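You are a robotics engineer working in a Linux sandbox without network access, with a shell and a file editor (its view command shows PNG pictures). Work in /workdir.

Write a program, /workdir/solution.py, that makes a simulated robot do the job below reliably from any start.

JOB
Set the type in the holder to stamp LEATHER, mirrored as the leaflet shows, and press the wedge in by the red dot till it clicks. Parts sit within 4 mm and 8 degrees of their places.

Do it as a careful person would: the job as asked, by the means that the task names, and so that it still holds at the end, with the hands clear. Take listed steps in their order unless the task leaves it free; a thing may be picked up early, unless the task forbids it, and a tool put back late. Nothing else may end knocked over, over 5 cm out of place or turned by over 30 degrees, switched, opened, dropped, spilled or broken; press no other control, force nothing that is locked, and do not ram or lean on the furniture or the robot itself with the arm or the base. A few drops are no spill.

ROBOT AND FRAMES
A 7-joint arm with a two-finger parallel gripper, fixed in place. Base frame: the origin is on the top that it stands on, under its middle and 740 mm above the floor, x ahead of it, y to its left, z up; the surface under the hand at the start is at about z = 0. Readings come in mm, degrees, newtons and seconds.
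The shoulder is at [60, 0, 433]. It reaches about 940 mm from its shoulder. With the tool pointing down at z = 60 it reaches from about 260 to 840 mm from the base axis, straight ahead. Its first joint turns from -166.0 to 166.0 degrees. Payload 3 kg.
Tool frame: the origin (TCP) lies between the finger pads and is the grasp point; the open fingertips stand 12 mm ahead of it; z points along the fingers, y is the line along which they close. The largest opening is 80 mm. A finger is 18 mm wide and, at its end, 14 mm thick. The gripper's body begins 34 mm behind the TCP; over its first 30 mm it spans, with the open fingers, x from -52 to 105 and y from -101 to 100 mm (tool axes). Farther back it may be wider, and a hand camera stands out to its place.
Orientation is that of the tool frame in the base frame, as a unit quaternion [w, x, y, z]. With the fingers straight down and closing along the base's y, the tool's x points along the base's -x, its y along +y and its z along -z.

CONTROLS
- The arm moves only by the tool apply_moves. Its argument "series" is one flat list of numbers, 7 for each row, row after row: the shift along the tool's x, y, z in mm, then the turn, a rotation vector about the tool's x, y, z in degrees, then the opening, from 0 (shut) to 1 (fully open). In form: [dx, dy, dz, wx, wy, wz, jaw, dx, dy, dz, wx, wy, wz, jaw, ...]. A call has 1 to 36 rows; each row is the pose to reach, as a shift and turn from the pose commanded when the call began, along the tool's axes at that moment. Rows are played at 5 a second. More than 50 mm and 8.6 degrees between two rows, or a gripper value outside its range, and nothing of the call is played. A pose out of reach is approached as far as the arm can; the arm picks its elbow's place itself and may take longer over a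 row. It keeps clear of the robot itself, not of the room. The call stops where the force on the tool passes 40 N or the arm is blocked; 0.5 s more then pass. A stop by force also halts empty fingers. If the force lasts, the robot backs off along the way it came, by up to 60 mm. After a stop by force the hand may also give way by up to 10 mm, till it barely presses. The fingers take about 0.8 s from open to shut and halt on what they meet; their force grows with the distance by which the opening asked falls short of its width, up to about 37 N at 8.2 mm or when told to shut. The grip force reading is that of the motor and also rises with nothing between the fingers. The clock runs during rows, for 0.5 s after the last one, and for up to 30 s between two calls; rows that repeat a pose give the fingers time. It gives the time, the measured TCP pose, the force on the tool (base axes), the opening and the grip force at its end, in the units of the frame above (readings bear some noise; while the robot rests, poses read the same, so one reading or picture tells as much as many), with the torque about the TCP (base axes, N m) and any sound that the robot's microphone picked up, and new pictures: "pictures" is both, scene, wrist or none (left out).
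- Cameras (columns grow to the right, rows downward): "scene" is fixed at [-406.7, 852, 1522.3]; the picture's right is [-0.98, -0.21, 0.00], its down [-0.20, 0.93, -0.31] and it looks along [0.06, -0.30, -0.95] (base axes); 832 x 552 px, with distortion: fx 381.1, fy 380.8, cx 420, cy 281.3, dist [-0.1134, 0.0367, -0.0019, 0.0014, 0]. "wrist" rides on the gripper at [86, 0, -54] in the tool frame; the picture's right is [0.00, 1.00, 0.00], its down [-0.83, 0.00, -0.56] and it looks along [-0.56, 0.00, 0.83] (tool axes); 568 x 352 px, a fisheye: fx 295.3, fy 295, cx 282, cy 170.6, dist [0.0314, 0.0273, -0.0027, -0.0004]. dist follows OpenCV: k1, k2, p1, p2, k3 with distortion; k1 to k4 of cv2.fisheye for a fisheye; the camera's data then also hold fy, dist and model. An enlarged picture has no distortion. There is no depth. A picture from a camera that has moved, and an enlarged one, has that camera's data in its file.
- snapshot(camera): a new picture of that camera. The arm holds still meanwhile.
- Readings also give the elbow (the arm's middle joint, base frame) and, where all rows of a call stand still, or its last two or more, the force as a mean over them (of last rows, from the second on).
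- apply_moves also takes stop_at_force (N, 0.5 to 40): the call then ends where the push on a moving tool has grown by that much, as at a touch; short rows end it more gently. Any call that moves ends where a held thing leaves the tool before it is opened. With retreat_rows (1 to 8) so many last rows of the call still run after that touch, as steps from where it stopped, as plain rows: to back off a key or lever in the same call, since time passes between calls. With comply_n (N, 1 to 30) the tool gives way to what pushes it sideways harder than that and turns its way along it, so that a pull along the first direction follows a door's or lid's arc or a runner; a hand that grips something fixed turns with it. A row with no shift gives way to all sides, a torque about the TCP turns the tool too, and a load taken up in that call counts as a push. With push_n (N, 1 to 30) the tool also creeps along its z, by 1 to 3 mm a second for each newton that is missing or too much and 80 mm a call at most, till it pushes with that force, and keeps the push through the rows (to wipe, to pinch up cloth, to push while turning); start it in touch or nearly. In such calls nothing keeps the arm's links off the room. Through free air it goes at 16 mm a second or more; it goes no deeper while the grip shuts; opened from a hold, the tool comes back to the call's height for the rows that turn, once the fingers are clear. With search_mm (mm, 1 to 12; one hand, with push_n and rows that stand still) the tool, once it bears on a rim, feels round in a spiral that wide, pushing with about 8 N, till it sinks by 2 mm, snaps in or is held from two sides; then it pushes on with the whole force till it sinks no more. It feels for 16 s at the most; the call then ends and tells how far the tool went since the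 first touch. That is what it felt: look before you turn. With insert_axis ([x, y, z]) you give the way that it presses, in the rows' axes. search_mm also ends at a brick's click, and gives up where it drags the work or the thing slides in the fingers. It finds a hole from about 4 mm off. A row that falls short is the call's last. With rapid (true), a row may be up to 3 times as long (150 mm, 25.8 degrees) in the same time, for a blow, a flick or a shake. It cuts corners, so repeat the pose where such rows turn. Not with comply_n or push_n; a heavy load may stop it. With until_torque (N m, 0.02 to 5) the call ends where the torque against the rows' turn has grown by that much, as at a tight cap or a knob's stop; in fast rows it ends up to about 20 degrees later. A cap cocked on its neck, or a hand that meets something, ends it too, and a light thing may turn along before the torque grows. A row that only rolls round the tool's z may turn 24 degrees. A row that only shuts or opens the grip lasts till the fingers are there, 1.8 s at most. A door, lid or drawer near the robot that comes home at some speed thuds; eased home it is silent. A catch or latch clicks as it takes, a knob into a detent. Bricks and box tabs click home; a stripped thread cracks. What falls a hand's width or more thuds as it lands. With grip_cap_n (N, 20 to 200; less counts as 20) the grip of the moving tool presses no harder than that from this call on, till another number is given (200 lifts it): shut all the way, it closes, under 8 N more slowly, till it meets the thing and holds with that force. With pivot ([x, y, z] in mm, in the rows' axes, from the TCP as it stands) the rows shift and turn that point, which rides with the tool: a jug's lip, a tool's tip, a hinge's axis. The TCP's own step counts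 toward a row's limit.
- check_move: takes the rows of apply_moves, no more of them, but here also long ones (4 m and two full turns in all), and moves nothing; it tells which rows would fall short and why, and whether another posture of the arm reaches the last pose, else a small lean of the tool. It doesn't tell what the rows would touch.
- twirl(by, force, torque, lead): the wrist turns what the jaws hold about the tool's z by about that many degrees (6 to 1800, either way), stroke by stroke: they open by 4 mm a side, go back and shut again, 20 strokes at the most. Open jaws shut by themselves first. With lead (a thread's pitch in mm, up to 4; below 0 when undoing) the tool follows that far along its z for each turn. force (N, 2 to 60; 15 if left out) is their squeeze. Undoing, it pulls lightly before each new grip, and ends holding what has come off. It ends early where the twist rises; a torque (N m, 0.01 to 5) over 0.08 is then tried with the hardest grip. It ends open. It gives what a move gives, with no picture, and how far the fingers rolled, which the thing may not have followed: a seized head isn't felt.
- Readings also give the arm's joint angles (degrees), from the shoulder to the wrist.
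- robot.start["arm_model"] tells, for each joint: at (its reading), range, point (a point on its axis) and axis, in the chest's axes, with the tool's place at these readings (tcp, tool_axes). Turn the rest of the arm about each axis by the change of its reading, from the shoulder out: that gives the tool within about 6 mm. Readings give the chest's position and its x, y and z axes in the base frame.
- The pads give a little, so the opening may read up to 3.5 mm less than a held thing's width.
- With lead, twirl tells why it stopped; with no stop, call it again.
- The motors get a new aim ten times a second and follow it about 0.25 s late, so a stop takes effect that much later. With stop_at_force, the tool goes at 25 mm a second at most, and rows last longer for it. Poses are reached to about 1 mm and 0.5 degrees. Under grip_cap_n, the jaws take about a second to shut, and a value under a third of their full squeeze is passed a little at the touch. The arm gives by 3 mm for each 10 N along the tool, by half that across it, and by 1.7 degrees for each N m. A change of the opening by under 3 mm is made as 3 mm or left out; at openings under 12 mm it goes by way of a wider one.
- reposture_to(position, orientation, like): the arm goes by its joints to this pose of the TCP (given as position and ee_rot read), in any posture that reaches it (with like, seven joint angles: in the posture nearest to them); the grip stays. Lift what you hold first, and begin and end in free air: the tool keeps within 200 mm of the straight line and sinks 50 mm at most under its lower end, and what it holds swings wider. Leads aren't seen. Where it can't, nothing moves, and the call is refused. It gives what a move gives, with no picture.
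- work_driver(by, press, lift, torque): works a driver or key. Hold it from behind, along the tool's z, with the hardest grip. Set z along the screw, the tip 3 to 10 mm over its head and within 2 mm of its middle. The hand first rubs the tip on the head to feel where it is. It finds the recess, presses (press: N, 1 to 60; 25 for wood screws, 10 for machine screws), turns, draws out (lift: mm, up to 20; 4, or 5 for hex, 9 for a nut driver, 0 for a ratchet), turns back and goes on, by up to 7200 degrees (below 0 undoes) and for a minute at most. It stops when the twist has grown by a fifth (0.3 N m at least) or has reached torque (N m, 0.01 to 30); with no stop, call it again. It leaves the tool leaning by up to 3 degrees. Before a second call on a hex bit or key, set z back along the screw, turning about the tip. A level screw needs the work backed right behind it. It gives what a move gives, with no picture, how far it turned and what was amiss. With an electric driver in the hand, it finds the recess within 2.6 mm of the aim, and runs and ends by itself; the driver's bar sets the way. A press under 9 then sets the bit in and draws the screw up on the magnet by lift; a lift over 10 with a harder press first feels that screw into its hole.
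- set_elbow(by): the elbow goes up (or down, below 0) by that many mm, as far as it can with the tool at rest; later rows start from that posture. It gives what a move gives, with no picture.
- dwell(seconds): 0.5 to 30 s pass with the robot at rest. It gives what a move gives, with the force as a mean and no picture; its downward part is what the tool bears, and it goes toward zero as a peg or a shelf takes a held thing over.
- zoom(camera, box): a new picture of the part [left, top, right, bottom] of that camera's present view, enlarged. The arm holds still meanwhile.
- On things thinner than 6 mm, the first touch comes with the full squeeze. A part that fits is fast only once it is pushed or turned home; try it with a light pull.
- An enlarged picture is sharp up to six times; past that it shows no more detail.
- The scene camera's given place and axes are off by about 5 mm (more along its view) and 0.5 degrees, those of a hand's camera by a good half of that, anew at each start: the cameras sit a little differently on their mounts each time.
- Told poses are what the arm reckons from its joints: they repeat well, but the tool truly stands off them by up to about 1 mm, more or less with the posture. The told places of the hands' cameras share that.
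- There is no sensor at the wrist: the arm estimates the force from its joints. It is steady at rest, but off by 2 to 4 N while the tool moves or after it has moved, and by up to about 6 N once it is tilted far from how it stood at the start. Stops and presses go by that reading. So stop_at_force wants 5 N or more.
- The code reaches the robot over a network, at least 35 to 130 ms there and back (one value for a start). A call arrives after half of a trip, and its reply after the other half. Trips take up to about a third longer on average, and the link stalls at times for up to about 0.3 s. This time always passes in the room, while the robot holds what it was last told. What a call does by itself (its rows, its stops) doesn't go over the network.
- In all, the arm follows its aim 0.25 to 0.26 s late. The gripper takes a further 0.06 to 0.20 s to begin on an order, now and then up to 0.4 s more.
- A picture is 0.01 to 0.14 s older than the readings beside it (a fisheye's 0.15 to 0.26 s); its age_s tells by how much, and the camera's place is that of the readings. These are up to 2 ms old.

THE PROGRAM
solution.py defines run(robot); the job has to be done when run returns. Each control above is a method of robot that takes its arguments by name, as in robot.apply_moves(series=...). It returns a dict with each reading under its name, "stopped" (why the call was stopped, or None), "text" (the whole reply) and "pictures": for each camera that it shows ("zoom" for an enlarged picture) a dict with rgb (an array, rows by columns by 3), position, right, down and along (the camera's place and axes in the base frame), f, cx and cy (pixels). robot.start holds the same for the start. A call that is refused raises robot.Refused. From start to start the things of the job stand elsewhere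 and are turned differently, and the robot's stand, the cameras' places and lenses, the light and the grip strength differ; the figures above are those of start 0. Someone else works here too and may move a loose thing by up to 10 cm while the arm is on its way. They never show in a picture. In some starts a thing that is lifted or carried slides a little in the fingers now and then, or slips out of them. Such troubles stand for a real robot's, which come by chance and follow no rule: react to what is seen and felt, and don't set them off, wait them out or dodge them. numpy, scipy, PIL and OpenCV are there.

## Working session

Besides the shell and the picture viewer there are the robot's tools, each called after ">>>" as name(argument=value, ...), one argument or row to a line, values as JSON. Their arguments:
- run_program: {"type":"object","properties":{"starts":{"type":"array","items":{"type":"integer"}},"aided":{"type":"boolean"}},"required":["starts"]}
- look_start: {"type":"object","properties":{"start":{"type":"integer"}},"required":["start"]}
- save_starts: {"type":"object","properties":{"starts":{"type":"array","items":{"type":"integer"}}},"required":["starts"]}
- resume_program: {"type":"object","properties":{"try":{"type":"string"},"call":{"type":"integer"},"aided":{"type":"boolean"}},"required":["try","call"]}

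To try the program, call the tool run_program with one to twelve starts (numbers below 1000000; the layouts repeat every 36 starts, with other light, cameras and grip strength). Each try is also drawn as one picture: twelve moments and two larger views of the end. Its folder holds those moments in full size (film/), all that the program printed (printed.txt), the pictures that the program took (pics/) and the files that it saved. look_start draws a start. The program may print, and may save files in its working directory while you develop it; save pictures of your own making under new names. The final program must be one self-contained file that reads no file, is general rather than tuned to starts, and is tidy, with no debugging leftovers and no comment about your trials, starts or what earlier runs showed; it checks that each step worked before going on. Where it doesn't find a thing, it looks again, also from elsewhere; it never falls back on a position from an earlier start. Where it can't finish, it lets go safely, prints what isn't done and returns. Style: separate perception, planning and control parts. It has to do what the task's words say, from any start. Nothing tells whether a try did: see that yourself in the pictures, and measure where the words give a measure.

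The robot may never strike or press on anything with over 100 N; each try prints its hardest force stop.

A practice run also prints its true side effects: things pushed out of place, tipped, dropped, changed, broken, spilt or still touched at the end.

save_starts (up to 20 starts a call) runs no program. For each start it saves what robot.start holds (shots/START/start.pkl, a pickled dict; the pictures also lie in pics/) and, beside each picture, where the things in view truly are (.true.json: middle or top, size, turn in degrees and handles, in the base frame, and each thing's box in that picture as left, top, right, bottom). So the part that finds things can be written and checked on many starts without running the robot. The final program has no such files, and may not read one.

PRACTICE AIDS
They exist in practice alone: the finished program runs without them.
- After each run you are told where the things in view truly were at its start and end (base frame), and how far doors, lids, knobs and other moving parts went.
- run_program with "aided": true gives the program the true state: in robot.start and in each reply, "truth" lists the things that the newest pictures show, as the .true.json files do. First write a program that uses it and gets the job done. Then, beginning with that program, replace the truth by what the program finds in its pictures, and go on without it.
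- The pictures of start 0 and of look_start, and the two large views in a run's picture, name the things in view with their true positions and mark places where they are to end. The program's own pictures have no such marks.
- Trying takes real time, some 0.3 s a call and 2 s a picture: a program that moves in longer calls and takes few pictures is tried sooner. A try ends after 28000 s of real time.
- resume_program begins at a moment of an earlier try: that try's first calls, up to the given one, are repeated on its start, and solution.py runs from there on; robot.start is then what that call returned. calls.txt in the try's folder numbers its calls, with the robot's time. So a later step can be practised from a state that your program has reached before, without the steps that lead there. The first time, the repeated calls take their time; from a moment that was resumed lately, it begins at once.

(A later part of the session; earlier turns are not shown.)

>>> run_program(
  starts=[0,1,7,13],
  aided=true,
)

```text
start 0: the program ran to its end; ended at 115 s after 90 calls; force stops 24, the hardest at 59 N; side effects: ty f7 was pushed out of place; ty leaflet is still touched; picture: runs/016_start0/film.png
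truly, at the start (base frame, mm): letter l type middle [279.0, 298.0, 12.0], turned 44.0 degrees; letter e type middle [190.0, 269.0, 12.0], turned -145.0 degrees; letter a type middle [296.0, -210.0, 12.0], turned -144.0 degrees; letter t type middle [236.0, 170.0, 12.0], turned -124.0 degrees; letter h type middle [225.0, -362.0, 12.0], turned -167.0 degrees; letter e type middle [364.0, -142.0, 12.0], turned 171.0 degrees; letter r type middle [130.0, 343.0, 12.0], turned 13.0 degrees; locking wedge middle [246.0, -265.0, 8.0], turned 30.0 degrees; letter p type middle [295.0, -155.0, 12.0], turned -85.0 degrees; stamp leaflet middle [481.0, 102.0, 133.0], turned -95.0 degrees; letter k type middle [225.0, -225.0, 12.0], turned -96.0 degrees
truly, at the end (base frame, mm): letter a type middle [294.0, -208.0, 12.0], turned -146.0 degrees; letter e type middle [384.0, -144.0, 7.0], turned 174.0 degrees; letter r type middle [130.0, 343.0, 12.0], turned 13.0 degrees; stamp leaflet middle [350.0, 200.0, 152.0], turned 159.0 degrees; letter p type middle [295.0, -155.0, 12.0], turned -85.0 degrees
holder [244.4  43.6 -89.9] 4 4.2
holder [245.9  25.3 -90.2] leaflet [480.7  99.  -95.6] 6 7.5
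holder [244.8  24.9 -90.2] [ 3.28 -0.9  -3.38  0.14 -0.29 -0.16] 11 42.3

start 1: the program ran to its end; ended at 100 s after 83 calls; force stops 0; side effects: none; picture: runs/016_start1/film.png
truly, at the start (base frame, mm): letter l type middle [371.0, 31.0, 12.0], turned 150.0 degrees; letter e type middle [391.0, 93.0, 12.0], turned -172.0 degrees; letter a type middle [623.0, -127.0, 12.0], turned 130.0 degrees; letter t type middle [290.0, -21.0, 12.0], turned -12.0 degrees; letter h type middle [697.0, -440.0, 12.0], turned -80.0 degrees; letter e type middle [570.0, -225.0, 12.0], turned -31.0 degrees; letter r type middle [290.0, 119.0, 12.0], turned -13.0 degrees; locking wedge middle [680.0, -236.0, 8.0], turned -73.0 degrees; letter k type middle [601.0, -283.0, 12.0], turned -51.0 degrees; letter p type middle [601.0, -184.0, 12.0], turned -40.0 degrees
truly, at the end (base frame, mm): letter l type middle [371.0, 31.0, 12.0], turned 150.0 degrees; letter e type middle [391.0, 93.0, 12.0], turned -172.0 degrees; letter a type middle [623.0, -127.0, 12.0], turned 130.0 degrees; letter t type middle [290.0, -21.0, 12.0], turned -12.0 degrees; letter r type middle [290.0, 119.0, 12.0], turned -13.0 degrees; locking wedge middle [680.0, -236.0, 8.0], turned -73.0 degrees; letter f type middle [247.0, 71.0, 12.0], turned -48.0 degrees; stamp leaflet middle [570.0, 136.0, 133.0], turned -46.0 degrees; letter p type middle [601.0, -184.0, 12.0], turned -40.0 degrees
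holder [440.2 -91.2 -45. ] 1 2.5
holder [440.  -90.5 -45. ] leaflet [573.1 138.2 -45.9] 3 5.1
holder [438.2 -91.2 -45.2] [ 0.33 -0.85  1.17  0.03  0.05  0.14] 8 33.5

start 7: the program ran to its end; ended at 99 s after 85 calls; force stops 0; side effects: none; picture: runs/016_start7/film.png
truly, at the start (base frame, mm): letter l type middle [256.0, 82.0, 12.0], turned 62.0 degrees; letter e type middle [399.0, -76.0, 12.0], turned -77.0 degrees; letter a type middle [787.0, -296.0, 12.0], turned 115.0 degrees; letter t type middle [469.0, 61.0, 12.0], turned 55.0 degrees; letter h type middle [513.0, -500.0, 12.0], turned -173.0 degrees; letter e type middle [658.0, -202.0, 12.0], turned -161.0 degrees; letter r type middle [340.0, 37.0, 12.0], turned -131.0 degrees; locking wedge middle [592.0, -345.0, 8.0], turned -126.0 degrees; stamp leaflet middle [685.0, 66.0, 133.0], turned -47.0 degrees; letter f type middle [318.0, 0.0, 12.0], turned -48.0 degrees
truly, at the end (base frame, mm): letter l type middle [256.0, 82.0, 12.0], turned 62.0 degrees; letter e type middle [399.0, -76.0, 12.0], turned -77.0 degrees; letter a type middle [787.0, -296.0, 12.0], turned 115.0 degrees; letter h type middle [513.0, -500.0, 12.0], turned -173.0 degrees; letter e type middle [658.0, -202.0, 12.0], turned -161.0 degrees; letter r type middle [340.0, 37.0, 12.0], turned -131.0 degrees; locking wedge middle [592.0, -345.0, 8.0], turned -126.0 degrees; letter p type middle [672.0, -254.0, 12.0], turned -40.0 degrees; letter k type middle [672.0, -353.0, 12.0], turned -51.0 degrees; stamp leaflet middle [685.0, 66.0, 133.0], turned -47.0 degrees; letter f type middle [318.0, 0.0, 12.0], turned -48.0 degrees
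holder [ 506.8 -169.1  -45.4] 2 2.9
holder [ 511.8 -164.   -44.9] leaflet [690.5  67.1 -46.7] 4 7.1
holder [ 508.5 -163.1  -45.2] [0.25 0.82 3.18 0.28 0.31 0.2 ] 11 43.6

start 13: the program ran to its end; ended at 77 s after 68 calls; force stops 0; side effects: none; picture: runs/016_start13/film.png
truly, at the start (base frame, mm): letter l type middle [162.0, -285.0, 12.0], turned 102.0 degrees; letter e type middle [148.0, -196.0, 12.0], turned 54.0 degrees; letter a type middle [489.0, -589.0, 12.0], turned -94.0 degrees; letter t type middle [214.0, -264.0, 12.0], turned 180.0 degrees; letter h type middle [422.0, -737.0, 12.0], turned 60.0 degrees; letter e type middle [487.0, -529.0, 12.0], turned 78.0 degrees; letter r type middle [19.0, -241.0, 12.0], turned -2.0 degrees; locking wedge middle [565.0, -407.0, 8.0], turned 146.0 degrees; stamp leaflet middle [395.0, -138.0, 133.0], turned -50.0 degrees; letter f type middle [106.0, -212.0, 12.0], turned -48.0 degrees; letter p type middle [460.0, -467.0, 12.0], turned -40.0 degrees; letter k type middle [460.0, -566.0, 12.0], turned -51.0 degrees
truly, at the end (base frame, mm): letter l type middle [162.0, -285.0, 12.0], turned 102.0 degrees; letter e type middle [148.0, -196.0, 12.0], turned 54.0 degrees; letter a type middle [489.0, -589.0, 12.0], turned -94.0 degrees; letter t type middle [214.0, -264.0, 12.0], turned 180.0 degrees; letter h type middle [422.0, -737.0, 12.0], turned 60.0 degrees; letter e type middle [487.0, -529.0, 12.0], turned 78.0 degrees; letter r type middle [19.0, -241.0, 12.0], turned -2.0 degrees; locking wedge middle [565.0, -407.0, 8.0], turned 146.0 degrees; letter p type middle [460.0, -467.0, 12.0], turned -40.0 degrees; letter k type middle [460.0, -566.0, 12.0],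 turned -51.0 degrees; stamp leaflet middle [395.0, -138.0, 133.0], turned -50.0 degrees
holder [ 296.6 -376.5  -45.1] 1 2.2
holder [ 297.5 -374.8  -45.1] leaflet [ 397.7 -136.   -50.7] 3 5.6
holder [ 296.7 -375.7  -45. ] [ 0.52  0.27  3.63  0.28 -0.02 -0.14] 8 34.6
```

View /workdir/runs/016_start0/film.png

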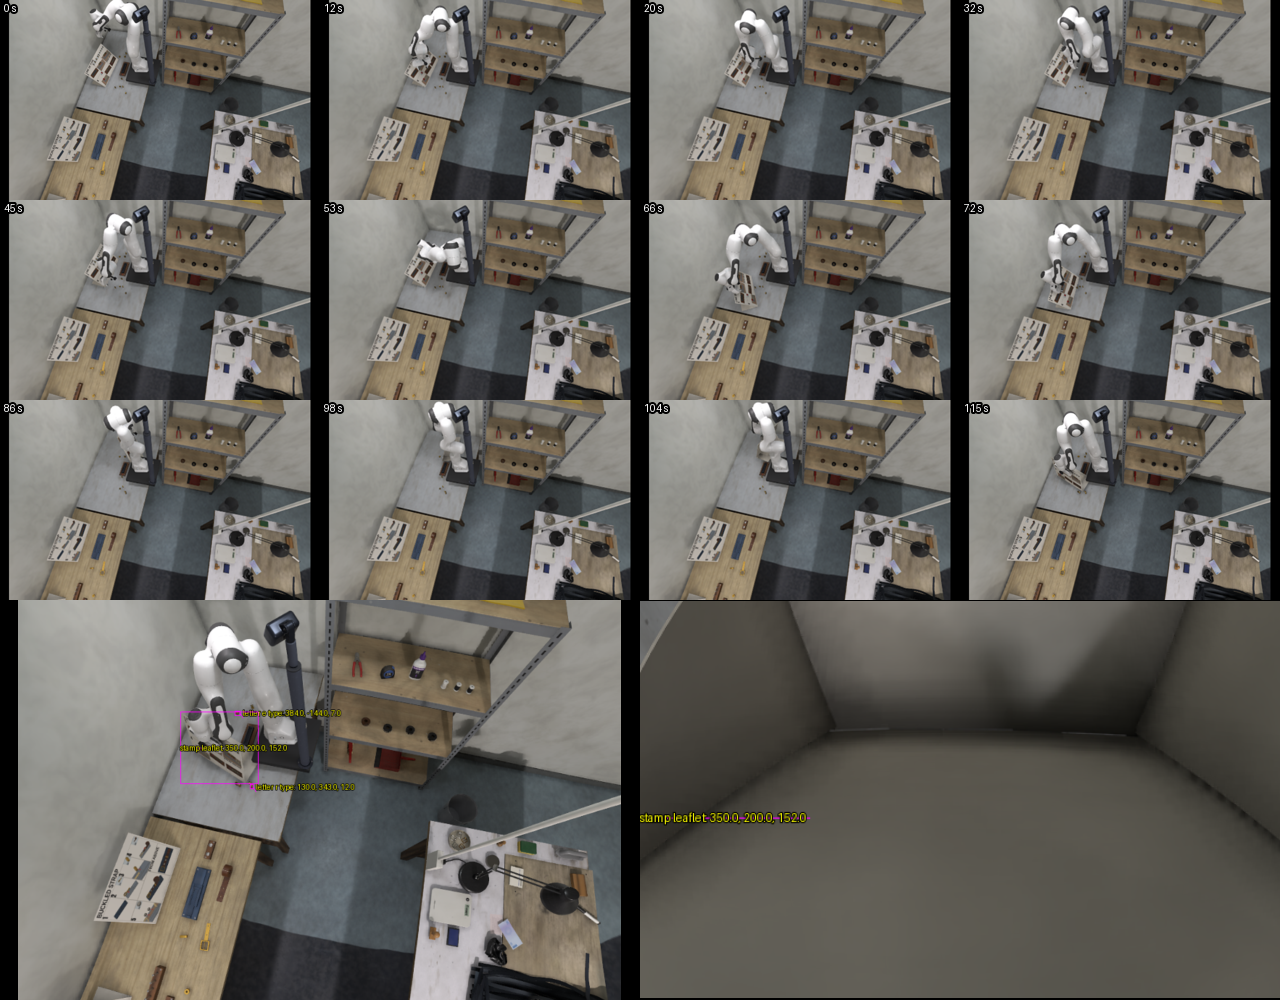

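```bash
cd /workdir && python3 -c "
import pickle
for l in pickle.load(open('runs/016_start0/log.pkl','rb'))['log']: print(l['tag'],l['cam'],l['pos'],l['j'])" | uniq | head -40; tr '\n' ';' < runs/016_start0/calls.txt | cut -c1-1800
```

```text
find zoom [474.0, -186.2, 352.0] [24.4, -14.5, -48.4, 142.0, -14.4, 48.7, -13.4]
leaflet wrist [313.8, 43.8, 388.9] [6.8, -33.6, 0.7, 154.8, 3.4, 83.8, 6.2]
leaflet zoom [313.8, 43.8, 388.9] [6.8, -33.6, 0.7, 154.8, 3.4, 83.8, 6.2]
cal zoom [253.7, 50.2, 125.3] [39.4, 14.8, -4.0, 165.8, 126.9, 1.4, 15.9]
cal zoom [278.6, 30.1, 123.5] [8.0, 11.7, -0.1, 165.2, 0.0, 33.1, 0.1]
cal zoom [259.7, 2.9, 125.9] [-22.4, 14.8, 2.6, 165.6, -128.0, 0.7, -14.6]
cal zoom [299.6, 32.7, 115.1] [-19.6, 13.2, 18.6, 169.7, -26.9, 14.2, -161.5]
cal zoom [232.1, 123.7, 154.8] [35.6, 20.2, 24.5, 156.6, 132.5, -24.3, 8.2]
survey wrist [187.7, 259.5, 303.5] [62.2, -25.8, 1.7, 163.2, 0.8, 57.4, -0.7]
far zoom [187.7, 259.5, 303.5] [62.2, -25.8, 1.7, 163.2, 0.8, 57.4, -0.7]
survey wrist [237.3, 28.6, 249.3] [-47.1, -56.6, 72.6, 170.4, 45.7, 82.4, -38.7]
survey wrist [223.1, -281.1, 309.5] [-59.1, -9.3, -0.8, 146.4, -0.1, 72.8, -0.1]
far zoom [223.1, -281.1, 309.5] [-59.1, -9.3, -0.8, 146.4, -0.1, 72.8, -0.1]
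1 1.4 s zoom;2 1.5 s zoom;3 1.7 s zoom;4 3.1 s zoom;5 4.2 s apply_moves;6 6.3 s reposture_to;7 7.5 s dwell;8 7.5 s snapshot;9 9.2 s zoom;10 12.2 s reposture_to;11 14.5 s reposture_to;12 15.6 s dwell;13 15.7 s zoom;14 19.6 s reposture_to;15 20.7 s dwell;16 20.8 s zoom;17 21.9 s reposture_to;18 25.7 s reposture_to;19 26.8 s dwell;20 26.9 s zoom;21 31.7 s reposture_to;22 32.8 s dwell;23 32.9 s zoom;24 35.0 s reposture_to;25 38.1 s reposture_to;26 41.2 s reposture_to;27 42.3 s dwell;28 42.4 s zoom;29 44.9 s reposture_to;30 47.2 s reposture_to;31 48.3 s dwell;32 48.4 s snapshot;33 48.5 s zoom;34 48.6 s zoom;35 48.7 s zoom;36 48.8 s zoom;37 48.9 s zoom;38 53.2 s reposture_to;39 54.3 s dwell;40 54.4 s snapshot;41 56.2 s reposture_to;42 58.1 s reposture_to;43 59.2 s dwell;44 59.3 s snapshot;45 59.4 s zoom;46 59.5 s zoom;47 59.6 s zoom;48 59.8 s zoom;49 59.9 s zoom;50 60.0 s zoom;51 62.9 s reposture_to;52 65.6 s reposture_to;53 66.8 s reposture_to;54 68.0 s reposture_to;55 70.2 s reposture_to;56 71.7 s reposture_to;57 73.4 s reposture_to;58 74.6 s reposture_to;59 76.0 s reposture_to;60 78.4 s reposture_to;61 80.0 s reposture_to;62 83.0 s reposture_to;63 85.8 s reposture_to;64 87.0 s reposture_to;65 88.3 s reposture_to;66 89.4 s reposture_to;67 90.5 s reposture_to;68 91.7 s reposture_to;69 92.8 s reposture_to;70 94.8 s reposture_to;71 96.7 s reposture_to;72 98.4 s reposture_to;73 99.9 s reposture_to;74 101.2 s reposture_to;75 102.7 s reposture_to;76 104.2 s reposture_to;77 105.9 s reposture_to;78 107.0 s reposture_to;79 110.7 s reposture_to;80 113.2 s reposture_to;81 114.9 s reposture_to;
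```

```bash
cd /workdir && ls && wc -l src/*.py && cat src/00_base.py
```

```text
dev
pics
runs
shots
solution.py
src
start0
survey.py
survey.txt
  229 src/00_base.py
  226 src/10_view.py
  103 src/20_kin.py
  321 src/21_plan.py
  107 src/30_control.py
   99 src/40_job.py
 1085 total
"""Set a line of brass type in its holder and lock it with the wedge.

The file has five parts: geometry and models, perception, planning, control and the job itself.
Lengths are in mm and angles in degrees; a pose is a 4 x 4 matrix in the base frame.
"""
import contextlib
import copy
import itertools
from dataclasses import dataclass, field, replace

import cv2
import numpy as np
from scipy import ndimage
from scipy.optimize import least_squares, minimize
from scipy.spatial import ConvexHull
from scipy.spatial.transform import Rotation

WEDGE = "wedge"
UNREAD = "unread type"
LINE = [*"LEATHER", WEDGE]


class Setback(Exception):
    """A step did not work, but a fresh look and another attempt may still do it."""


class Slipped(Setback):
    """The held part has left the fingers."""


class GiveUp(Exception):
    """The job cannot be finished."""


# ======================================================================================
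# Geometry and models
# ======================================================================================

AXES = np.r_[np.eye(3), -np.eye(3)]
UP = AXES[2]


def pose(rotation=None, position=(0, 0, 0)):
    matrix = np.eye(4)
    if rotation is not None:
        matrix[:3, :3] = rotation
    matrix[:3, 3] = position
    return matrix


def shift(x=0.0, y=0.0, z=0.0):
    return pose(position=(x, y, z))


def turn(axis, degrees):
    return pose(Rotation.from_euler(axis, degrees, degrees=True).as_matrix())


def flat_pose(x, y, yaw, z=0.0):
    return shift(x, y, z) @ turn("z", yaw)


def from_vector(six):
    """The pose that a shift and a rotation vector describe."""
    return pose(Rotation.from_rotvec(six[3:], degrees=True).as_matrix(), six[:3])


def to_vector(matrix):
    return np.r_[matrix[:3, 3], Rotation.from_matrix(matrix[:3, :3]).as_rotvec(degrees=True)]


def inverse(matrix):
    return pose(matrix[:3, :3].T, -matrix[:3, :3].T @ matrix[:3, 3])


def carry(matrix, points):
    """Points given in a pose's frame, in the frame that the pose is given in."""
    return np.asarray(points, float) @ matrix[:3, :3].T + matrix[:3, 3]


def heading(vector):
    return np.degrees(np.arctan2(vector[1], vector[0]))


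def wrap(degrees):
    return (degrees + 180.0) % 360.0 - 180.0


def gap_between(first, second):
    """How far two poses lie apart: (mm, degrees)."""
    six = to_vector(inverse(first) @ second)
    return np.linalg.norm(six[:3]), np.linalg.norm(six[3:])


def box_corners(low, high):
    return np.array(list(itertools.product(*zip(low, high))), float)


def tool_pose(position, yaw, tilt=0.0):
    """Fingers down and the hand camera facing along yaw; a positive tilt raises the camera."""
    return shift(*position) @ turn("z", yaw) @ turn("y", 180.0 + tilt)


# The holder: origin on the table under its middle, x from the red dot to the line's first letter.
PLATE_HALF = (99.0, 40.0)
PLATE_TOP = 14.0
SCREWS = np.array([(x, y, 14.3) for x in (-88.0, 88.0) for y in (-29.0, 29.0)])
SCREW_RADIUS = 4.0
DOT = np.array([-85.0, 0.0, 14.3])
DOT_RADIUS = 6.0
RAIL_HALF = (69.0, 17.0)
RAIL_TOP = 33.0
CHANNEL_HALF = (59.5, 9.5)
CHANNEL_FLOOR = 24.0

# A part: origin in the middle of its foot, x along the line, y towards the top of its letter.
DEPTH = 18.0
BODY_HEIGHT = 21.0
FACE_HEIGHT = 23.0
WEDGE_FOOT = 10.0
WEDGE_TAPER = 6.0
WIDTHS = {"L": 12.5, "E": 13.5, "A": 16.5, "T": 14.5, "H": 15.5, "R": 15.0,
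          "F": 13.0, "P": 14.0, "K": 16.0, WEDGE: 16.0, UNREAD: 14.5}

# The letters as they are cast, mirrored: the middle lines of their strokes.
STROKE = 2.4
GLYPHS = {
    "L": [[(3.85, 7.4), (3.85, -6.2), (-5.05, -6.2)]],
    "E": [[(-5.55, 6.2), (4.35, 6.2), (4.35, -6.2), (-5.55, -6.2)], [(4.35, 0), (-4.3, 0)]],
    "A": [[(-6.25, -7.25), (-0.45, 6.5), (0.45, 6.5), (6.25, -7.25)], [(-4.2, -2.8), (4.2, -2.8)]],
    "T": [[(-6.05, 6.2), (6.05, 6.2)], [(0, 6.2), (0, -7.4)]],
    "H": [[(-5.35, 7.4), (-5.35, -7.4)], [(5.35, 7.4), (5.35, -7.4)], [(-5.35, 0), (5.35, 0)]],
    "R": [[(5.1, -7.4), (5.1, 6.2), (-1.4, 6.2), (-4.5, 4.3), (-4.5, 1.5), (-1.4, -0.35), (5.1, -0.35)],
          [(-0.4, -0.35), (-5.7, -6.9)]],
    "F": [[(-5.3, 6.2), (4.1, 6.2), (4.1, -7.4)], [(4.1, 0), (-4.05, 0)]],
    "P": [[(4.6, -7.4), (4.6, 6.2), (-1.7, 6.2), (-4.55, 4.3), (-4.55, 1.3), (-1.7, -0.6), (4.6, -0.6)]],
    "K": [[(5.6, 7.4), (5.6, -7.4)], [(5.6, -0.7), (-5.8, 6.85)], [(1.7, 1.5), (-6.3, -7.0)]],
}

# The leaflet: origin on the table under the middle of its front edge, y towards its back.
BOARD_HALF = 210.0
BOARD_LENGTH = 303.0
BOARD_LEAN = 29.0
LEAFLET_DEPTH = 193.0
DRAWINGS = [  # shade and outline on the board
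    (0.25, [(-186, 236), (-72, 222), (-78, 178), (-192, 192)]),
    (0.25, [(-55, 103), (61, 88), (55, 42), (-61, 57)]),
    (0.25, [(74, 91), (196, 91), (196, 40), (74, 40)]),
    (0.55, [(-65, 217), (63, 202), (55, 143), (-65, 143)]),
    (0.55, [(68, 217), (199, 200), (199, 143), (68, 143)]),
    (0.55, [(-177, 84), (-68, 70), (-68, 8), (-190, 8)]),
]
BOARD = turn("x", 90.0 - BOARD_LEAN)

# The hand, in the tool frame.
FINGER_TIP = 12.0
FINGER_HALF = 9.0
FINGER_THICKNESS = 14.0
FULL_OPENING = 80.0
HAND_CAMERA = shift(86, 0, -54) @ turn("y", -34.1)


@dataclass(eq=False)
class Part:
    """A piece of type or the wedge. Of a part that is not yet measured only the place is known."""
    name: str
    pose: np.ndarray
    width: float
    measured: bool = True

    @property
    def size(self):
        return np.array([self.width, DEPTH, BODY_HEIGHT if self.name == WEDGE else FACE_HEIGHT])

    @property
    def centre(self):
        return carry(self.pose, (0, 0, self.size[2] / 2))

    @property
    def up(self):
        """The part's own axis that points most nearly upward."""
        return AXES[np.argmax(AXES @ self.pose[2, :3])]

    @property
    def upright(self):
        return self.measured and self.pose[2, 2] > 0.95

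    @property
    def bounds(self):
        """Two opposite corners of a box that holds the part, in its own frame."""
        half = self.size / 2 if self.measured else np.array([14.0, 14.0, 12.0])
        return (0, 0, self.size[2] / 2) - half, (0, 0, self.size[2] / 2) + half

    @property
    def corners(self):
        return carry(self.pose, box_corners(*self.bounds))

    def moved(self, new_pose):
        return Part(self.name, new_pose, self.width)

    def resting(self, up, x, y, yaw, ground=0.0):
        """The part at rest with this axis of its own upward and its centre over x, y."""
        across = np.roll(np.abs(up), 1)
        laid = pose([across, np.cross(up, across), up]) @ shift(z=-self.size[2] / 2)
        return self.moved(flat_pose(x, y, yaw, ground + np.abs(up) @ self.size / 2) @ laid)


def place_in_line(index):
    """Where along the channel the part of this index stands when the line is closed up."""
    widths = [WIDTHS[name] for name in LINE]
    return CHANNEL_HALF[0] - sum(widths[:index]) - widths[index] / 2


@dataclass
class Bench:
    """What is known of the work place."""
    holder: np.ndarray = None
    leaflet: np.ndarray = None
    loose: list = field(default_factory=list)
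    line: list = field(default_factory=list)
    table_points: list = field(default_factory=list)

    def ground(self, point):
        """The height of what a part would rest on at this place."""
        away = np.abs(carry(inverse(self.holder), point)[:2])
        levels = ((CHANNEL_HALF, CHANNEL_FLOOR), (RAIL_HALF, RAIL_TOP), (PLATE_HALF, PLATE_TOP))
        return next((top for half, top in levels if (away < half).all()), 0.0)
```

```bash
cd /workdir && cat src/10_view.py src/20_kin.py
```

```text
# ======================================================================================
# Perception
# ======================================================================================

class View:
    """A picture with its camera. Colours are kept as logarithms, relative to the table's."""

    def __init__(self, picture, mount=np.eye(4), white=0.0):
        self.rgb = picture["rgb"]
        self.tones = (np.log(self.rgb + 6.0) - white).astype(np.float32)
        self.size = np.array(self.rgb.shape[1::-1])
        self.lens, self.bend = picture.get("model"), picture.get("dist")
        self.focal = np.array([picture["f"], picture.get("fy", picture["f"])])
        self.middle = np.array([picture["cx"], picture["cy"]])
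        axes = Rotation.from_matrix(np.c_[picture["right"], picture["down"], picture["along"]])
        self.told = pose(axes.as_matrix(), picture["position"])
        self.camera = self.told @ mount

    @property
    def eye(self):
        return self.camera[:3, 3]

    def _fisheye(self, angle):
        return angle * np.polyval([*self.bend[::-1], 1.0], angle ** 2)

    def project(self, points, camera=None):
        """The pixels of points; those far off the camera's axis are put outside the picture."""
        local = carry(inverse(self.camera if camera is None else camera), points)
        flat = local[..., :2] / np.maximum(local[..., 2:], 1e-3)
        radius = np.linalg.norm(flat, axis=-1, keepdims=True) + 1e-9
        if self.lens == "fisheye":
            flat = flat * self._fisheye(np.arctan(radius)) / radius
        elif self.lens:
            k1, k2, p1, p2, k3 = self.bend
            flat = (flat * np.polyval([k3, k2, k1, 1.0], radius ** 2)
                    + 2 * flat.prod(-1, keepdims=True) * (p1, p2) + (radius ** 2 + 2 * flat ** 2) * (p2, p1))
        return np.where(radius < 3.0, flat * self.focal + self.middle, -1000.0)

    def rays(self, pixels):
        """The directions in which the hand camera sees these pixels."""
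        flat = (np.asarray(pixels, float) - self.middle) / self.focal
        if self.lens == "fisheye":
            radius = np.linalg.norm(flat, axis=-1, keepdims=True) + 1e-9
            angles = np.linspace(0, 1.4, 400)
            flat = flat * np.tan(np.interp(radius, self._fisheye(angles), angles)) / radius
        rays = np.concatenate([flat, np.ones_like(flat[..., :1])], axis=-1) @ self.camera[:3, :3].T
        return rays / np.linalg.norm(rays, axis=-1, keepdims=True)

    def on_level(self, pixels, height):
        rays = self.rays(pixels)
        return self.eye + rays * (height - self.eye[2]) / np.minimum(rays[..., 2:], -1e-3)

    def covers(self, pixels, border=1.0):
        return ((pixels >= border) & (pixels <= self.size - 1 - border)).all(-1)

    def sample(self, points, image=None):
        """The colours at a grid of points, and which of the points lie in the picture."""
        pixels = self.project(points).astype(np.float32)
        image = self.tones if image is None else image
        return cv2.remap(image, pixels, None, cv2.INTER_LINEAR, borderMode=cv2.BORDER_REPLICATE), self.covers(pixels)

    def box_around(self, points):
        """The square of the picture to enlarge for a good sight of these points, or None."""
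        pixels = self.project(points)
        if not self.covers(pixels.mean(0), 4):
            return None
        half = np.clip(np.ptp(pixels, axis=0).max() / 2, 30, self.size.min() / 2)
        middle = np.clip((pixels.min(0) + pixels.max(0)) / 2, half, self.size - half)
        return [int(edge) for edge in (*(middle - half), *(middle + half))]


def grid(frame, half_x, half_y, step):
    """Points that cover a rectangle round the frame's origin; columns run along x, rows along y."""
    columns, rows = int(half_x / step), int(half_y / step)
    x, y = np.meshgrid(np.arange(-columns, columns + 1) * step, np.arange(-rows, rows + 1) * step)
    return carry(frame, np.stack([x, y, np.zeros_like(x)], axis=-1))


def warmth(tones):
    return tones[..., 0] - tones[..., 2]


def redness(tones):
    return tones[..., 0] - tones[..., 1]


def yellowness(tones):
    return tones[..., 1] - tones[..., 2]


def filtered(image, kernel):
    return cv2.filter2D(image.astype(np.float32), -1, kernel.astype(np.float32), borderType=cv2.BORDER_REPLICATE)


def holder_candidates(view, count=3):
    """Where the picture shows something like a brown plate with a dark middle, best first."""
    step = 4.0
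    points = grid(shift(200, 0, 20), 700, 850, step)
    tones, seen = view.sample(points)
    local = grid(np.eye(4), 125, 125, step)
    best, best_yaw = np.full(seen.shape, -1.0), np.zeros(seen.shape)
    for yaw in range(0, 180, 6):
        away = np.abs(carry(turn("z", -yaw), local)[..., :2])
        plate, rails = (away < PLATE_HALF).all(-1), (away < RAIL_HALF).all(-1)
        window = (away < np.add(PLATE_HALF, 14)).all(-1)
        window = window / window.sum()
        score = 0.0
        for image, pattern, noise in ((tones.mean(-1), -1.0 * plate - 0.4 * rails, 0.12),
                                      (warmth(tones), 1.0 * (plate & ~rails), 0.06)):
            pattern = pattern - (pattern * window).sum()
            pattern = pattern * window / np.sqrt((pattern ** 2 * window).sum())
            spread = np.maximum(filtered(image ** 2, window) - filtered(image, window) ** 2, 0)
            score = score + filtered(image, pattern) / np.sqrt(spread + noise ** 2) / 2
        score[filtered(seen, plate / plate.sum()) < 0.9] = -1
        best_yaw[score > best] = yaw
        best = np.maximum(best, score)
    candidates = []
    while len(candidates) < count and best.max() > 0.38:
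        peak = np.unravel_index(best.argmax(), best.shape)
        candidates.append(flat_pose(*points[peak][:2], best_yaw[peak]))
        best[np.linalg.norm(points - points[peak], axis=-1) < 60] = -1
    return candidates


def find_disc(view, centre, radius, feature, contrast, reach):
    """The middle of a disc near centre that stands out from all that is round it, or None."""
    step = 0.25
    points = grid(shift(*centre), reach + radius + 4, reach + radius + 4, step)
    tones, seen = view.sample(points)
    image = cv2.GaussianBlur(feature(tones), (0, 0), 0.4 / step)
    local = grid(np.eye(4), radius + 3.5, radius + 3.5, step)
    distance, sector = np.linalg.norm(local, axis=-1), heading(local.T).T // 60 % 6
    inner = distance < radius - 1
    rings = [(np.abs(distance - radius - 2.4) < 1) & (sector == number) for number in range(6)]
    inside = filtered(image, inner / inner.sum())
    around = np.array([filtered(image, ring / ring.sum()) for ring in rings])
    score = inside - around.max(0)
    score[(filtered(~seen, distance < radius + 3) > 0.5) | (np.linalg.norm(points - centre, axis=-1) > reach)] = 0
    peak = np.unravel_index(score.argmax(), score.shape)
    if score[peak] < contrast:
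        return None
    rim = np.median(around, axis=0)[peak]
    disc = (image > (inside[peak] + rim) / 2) & (np.linalg.norm(points - points[peak], axis=-1) < radius + 2)
    disc = points[ndimage.binary_closing(disc, np.ones((7, 7)))]
    if not 0.7 < len(disc) * step ** 2 / (np.pi * radius ** 2) < 1.45:
        return None
    narrow, wide = np.linalg.eigvalsh(np.cov(disc[:, :2].T))
    return disc.mean(0) if wide < 1.5 * narrow else None


def find_screws(view, holder, reach):
    """The holder's screws that show near their expected places: (in the holder, as seen)."""
    found = [(screw, find_disc(view, carry(holder, screw), SCREW_RADIUS, lambda tones: -warmth(tones), 0.22, reach))
             for screw in SCREWS]
    return [(screw, seen) for screw, seen in found if seen is not None]


def flat_fit(pairs):
    """The flat pose that best takes each pair's first point to its second, and the worst miss."""
    local, seen = np.array(pairs)[:, :, :2].transpose(1, 0, 2) @ (1, 1j)
    spin = np.vdot(local - local.mean(), seen - seen.mean())
    spin /= abs(spin)
    origin = seen.mean() - spin * local.mean()
    return flat_pose(origin.real, origin.imag, np.angle(spin, deg=True)), np.abs(origin + spin * local - seen).max()


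def confirm_holder(view, candidate):
    """The holder's pose if its red dot and at least three of its screws show at the candidate."""
    for guess in (candidate, candidate @ turn("z", 180)):
        dot = find_disc(view, carry(guess, DOT), DOT_RADIUS, redness, 0.2, 18)
        screws = find_screws(view, guess, 18) if dot is not None else []
        if len(screws) >= 3:
            holder, miss = flat_fit([*screws, (DOT, dot)])
            if miss < 3.0:
                return holder
    return None


def calibrate(sightings, holder):
    """How the hand camera really sits, and the holder's pose, from screws seen in several views."""
    marks = [(view, np.array([screw for screw, _ in screws]), view.project([seen for _, seen in screws]))
             for view, screws in sightings]

    def misses(values):
        mount, placed = from_vector(values[:6]), holder @ flat_pose(*values[6:])
        errors = [(view.project(carry(placed, screws), view.told @ mount) - pixels).ravel()
                  * np.linalg.norm(view.eye - holder[:3, 3]) / view.focal[0] for view, screws, pixels in marks]
        return np.concatenate([*errors, values[:3] / 12, values[3:6] / 1.2])

    values = least_squares(misses, np.zeros(9), loss="soft_l1", f_scale=0.5).x
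    return from_vector(values[:6]), holder @ flat_pose(*values[6:])


def table_white(view, holder):
    """The colour of the table beside the holder."""
    tones, seen = view.sample(grid(holder, 170, 110, 4))
    return np.median(tones[seen], axis=0)


def find_leaflet(view, holder, side):
    """The leaflet's pose on this side of the holder, found by the pattern of its drawings, or None."""
    spots = grid(shift(0, 135), 200, 125, 12).reshape(-1, 3)
    shades = np.zeros(len(spots))
    for shade, outline in DRAWINGS:
        inside = [cv2.pointPolygonTest(np.float32(outline), tuple(spot[:2]), False) > 0 for spot in spots]
        shades[inside] = 1 - shade
    spots = carry(BOARD, spots)
    image = cv2.GaussianBlur(warmth(view.tones) - view.tones.mean(-1), (0, 0), 2.0)

    def placed(values):
        return holder @ turn("z", side) @ flat_pose(*values)

    def match(guesses):
        samples, seen = view.sample(np.array([carry(placed(values), spots) for values in guesses]), image)
        weights = seen / (seen.sum(1, keepdims=True) + 1e-9)
        first, second = (series - (series * weights).sum(1, keepdims=True) for series in (samples, shades[None]))
        spread = np.sqrt((first ** 2 * weights).sum(1) * (second ** 2 * weights).sum(1)) + 0.005
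        return (first * second * weights).sum(1) / spread * np.minimum(1, seen.mean(1) / 0.7)

    guesses = list(itertools.product(range(-210, 211, 15), range(80, 291, 12), range(-28, 29, 7)))
    best = min((minimize(lambda values: -match([values])[0], guesses[index], method="Nelder-Mead",
                         options={"initial_simplex": guesses[index] + np.eye(4, 3) * (8, 8, 4), "xatol": 0.5})
                for index in np.argsort(match(guesses))[-3:]), key=lambda result: result.fun)
    return placed(best.x) if -best.fun > 0.58 else None


# ======================================================================================
# Planning
# ======================================================================================

class Chain:
    """The arm's kinematics, for many postures at once."""

    LIMIT_MARGIN = 4.0

    def __init__(self, start):
        model = start["arm_model"]
        chest = np.array(start["chest position"], float)
        self.reference = np.array(model["at"], float)
        self.low, self.high = np.array(model["range"], float).T + [[self.LIMIT_MARGIN], [-self.LIMIT_MARGIN]]
        self.points = np.array(model["point"], float) + chest
        self.axes = np.array(model["axis"], float)
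        self.axes /= np.linalg.norm(self.axes, axis=1, keepdims=True)
        self.cross = np.array([np.cross(np.eye(3), axis) for axis in self.axes])
        self.tool = pose(Rotation.from_matrix(np.array(model["tool_axes"]).T).as_matrix(), model["tcp"] + chest)
        self.shoulder = self.points[0]
        self.ball_links, self.ball_centres, self.ball_radii = map(np.array, zip(*self._balls()))

    def _balls(self):
        """Balls that cover the moving links: (link, centre in the reference posture, radius)."""
        wrist, along, across = self.points[4], self.axes[4], self.axes[5]
        up = -self.tool[:3, 2]
        over_tool = self.tool[:3, 3] + up * np.dot(wrist - self.tool[:3, 3], up)
        yield from ((2, self.points[2] - self.axes[2] * back, 66) for back in (40, 120))
        yield from ((3, self.points[3] + self.axes[3] * side, 66) for side in (-50, 50))
        yield from ((4, wrist - along * back, 62) for back in (230, 300))
        yield from ((4, wrist - along * back + across * 70, 42) for back in (70, 120, 170))
        yield from ((4, wrist + across * side, 56) for side in (0, 35, 70))
        yield from ((5, over_tool + up * rise, 52) for rise in (-25, 35))
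        yield 5, (wrist + over_tool) / 2, 56
        yield 6, carry(self.tool, (0, 0, -130)), 46

    def links(self, joints):
        """How each link has moved from the reference posture: rotations and shifts."""
        angles = np.radians(joints - self.reference)[:, :, None, None]
        steps = np.eye(3) + np.sin(angles) * self.cross + (1 - np.cos(angles)) * (self.cross @ self.cross)
        offsets = self.points - np.einsum("njab,jb->nja", steps, self.points)
        for j in range(1, 7):
            offsets[:, j] = offsets[:, j - 1] + np.einsum("nab,nb->na", steps[:, j - 1], offsets[:, j])
            steps[:, j] = steps[:, j - 1] @ steps[:, j]
        return steps, offsets

    def _tools(self, rotations, offsets):
        last = np.tile(np.eye(4), (len(rotations), 1, 1))
        last[:, :3, :3], last[:, :3, 3] = rotations[:, 6], offsets[:, 6]
        return last @ self.tool

    def tools(self, joints):
        return self._tools(*self.links(np.atleast_2d(joints)))

    def balls(self, joints):
        rotations, offsets = self.links(joints)
        return (np.einsum("nkab,kb->nka", rotations[:, self.ball_links], self.ball_centres)
                + offsets[:, self.ball_links])

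    def solve(self, targets, seeds, rounds=40):
        """Postures near the seeds that reach the target poses, and which of them truly do."""
        joints = np.clip(np.array(seeds, float), self.low, self.high)
        lever = 300.0
        reached = np.zeros(len(joints), bool)
        for _ in range(rounds):
            live = np.flatnonzero(~reached)
            rotations, offsets = self.links(joints[live])
            tools = self._tools(rotations, offsets)
            twist = Rotation.from_matrix(targets[live, :3, :3] @ tools[:, :3, :3].transpose(0, 2, 1)).as_rotvec()
            error = np.c_[(targets[live, :3, 3] - tools[:, :3, 3]) / lever, twist]
            size = np.linalg.norm(error, axis=1)
            reached[live] = size < 0.002
            if reached.all():
                break
            axes = np.einsum("njab,jb->nja", rotations, self.axes)
            points = np.einsum("njab,jb->nja", rotations, self.points) + offsets
            jacobian = np.concatenate([np.cross(axes, tools[:, None, :3, 3] - points) / lever, axes], axis=2)
            damping = np.eye(6) * (1e-4 + 0.05 * size ** 2)[:, None, None]
            for _ in range(2):
                normal = jacobian.transpose(0, 2, 1) @ jacobian + damping
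                step = (jacobian @ np.linalg.solve(normal, error[:, :, None]))[:, :, 0]
                jacobian[((joints[live] <= self.low) & (step < 0)) | ((joints[live] >= self.high) & (step > 0))] = 0
            step *= np.minimum(1, 0.35 / (np.abs(step).max(axis=1, keepdims=True) + 1e-9))
            joints[live] = np.clip(joints[live] + np.degrees(step), self.low, self.high)
        return joints, reached

    def seeds(self, targets, forearm_roll):
        """Elbow-up postures that roughly face the targets, with the forearm rolled as given."""
        away = targets[:, :3, 3] - 150 * targets[:, :3, 2] - self.shoulder
        reach = np.hypot(away[:, 0], away[:, 1])
        joints = np.zeros((len(targets), 7))
        joints[:, 0] = heading(away.T)
        joints[:, 1] = np.interp(reach, (200, 450, 780), (10, 35, 75))
        joints[:, 3] = np.interp(reach, (200, 450, 780), (165, 135, 55))
        joints[:, 4] = forearm_roll
        joints[:, 5] = 30
        relative = self.tools(joints)[:, :3, :3].transpose(0, 2, 1) @ targets[:, :3, :3]
        spin = np.degrees(np.arctan2(relative[:, 1, 0] - relative[:, 0, 1], relative[:, 0, 0] + relative[:, 1, 1]))
        middle = (self.low[6] + self.high[6]) / 2
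        joints[:, 6] = middle + wrap(spin - middle)
        return joints
```

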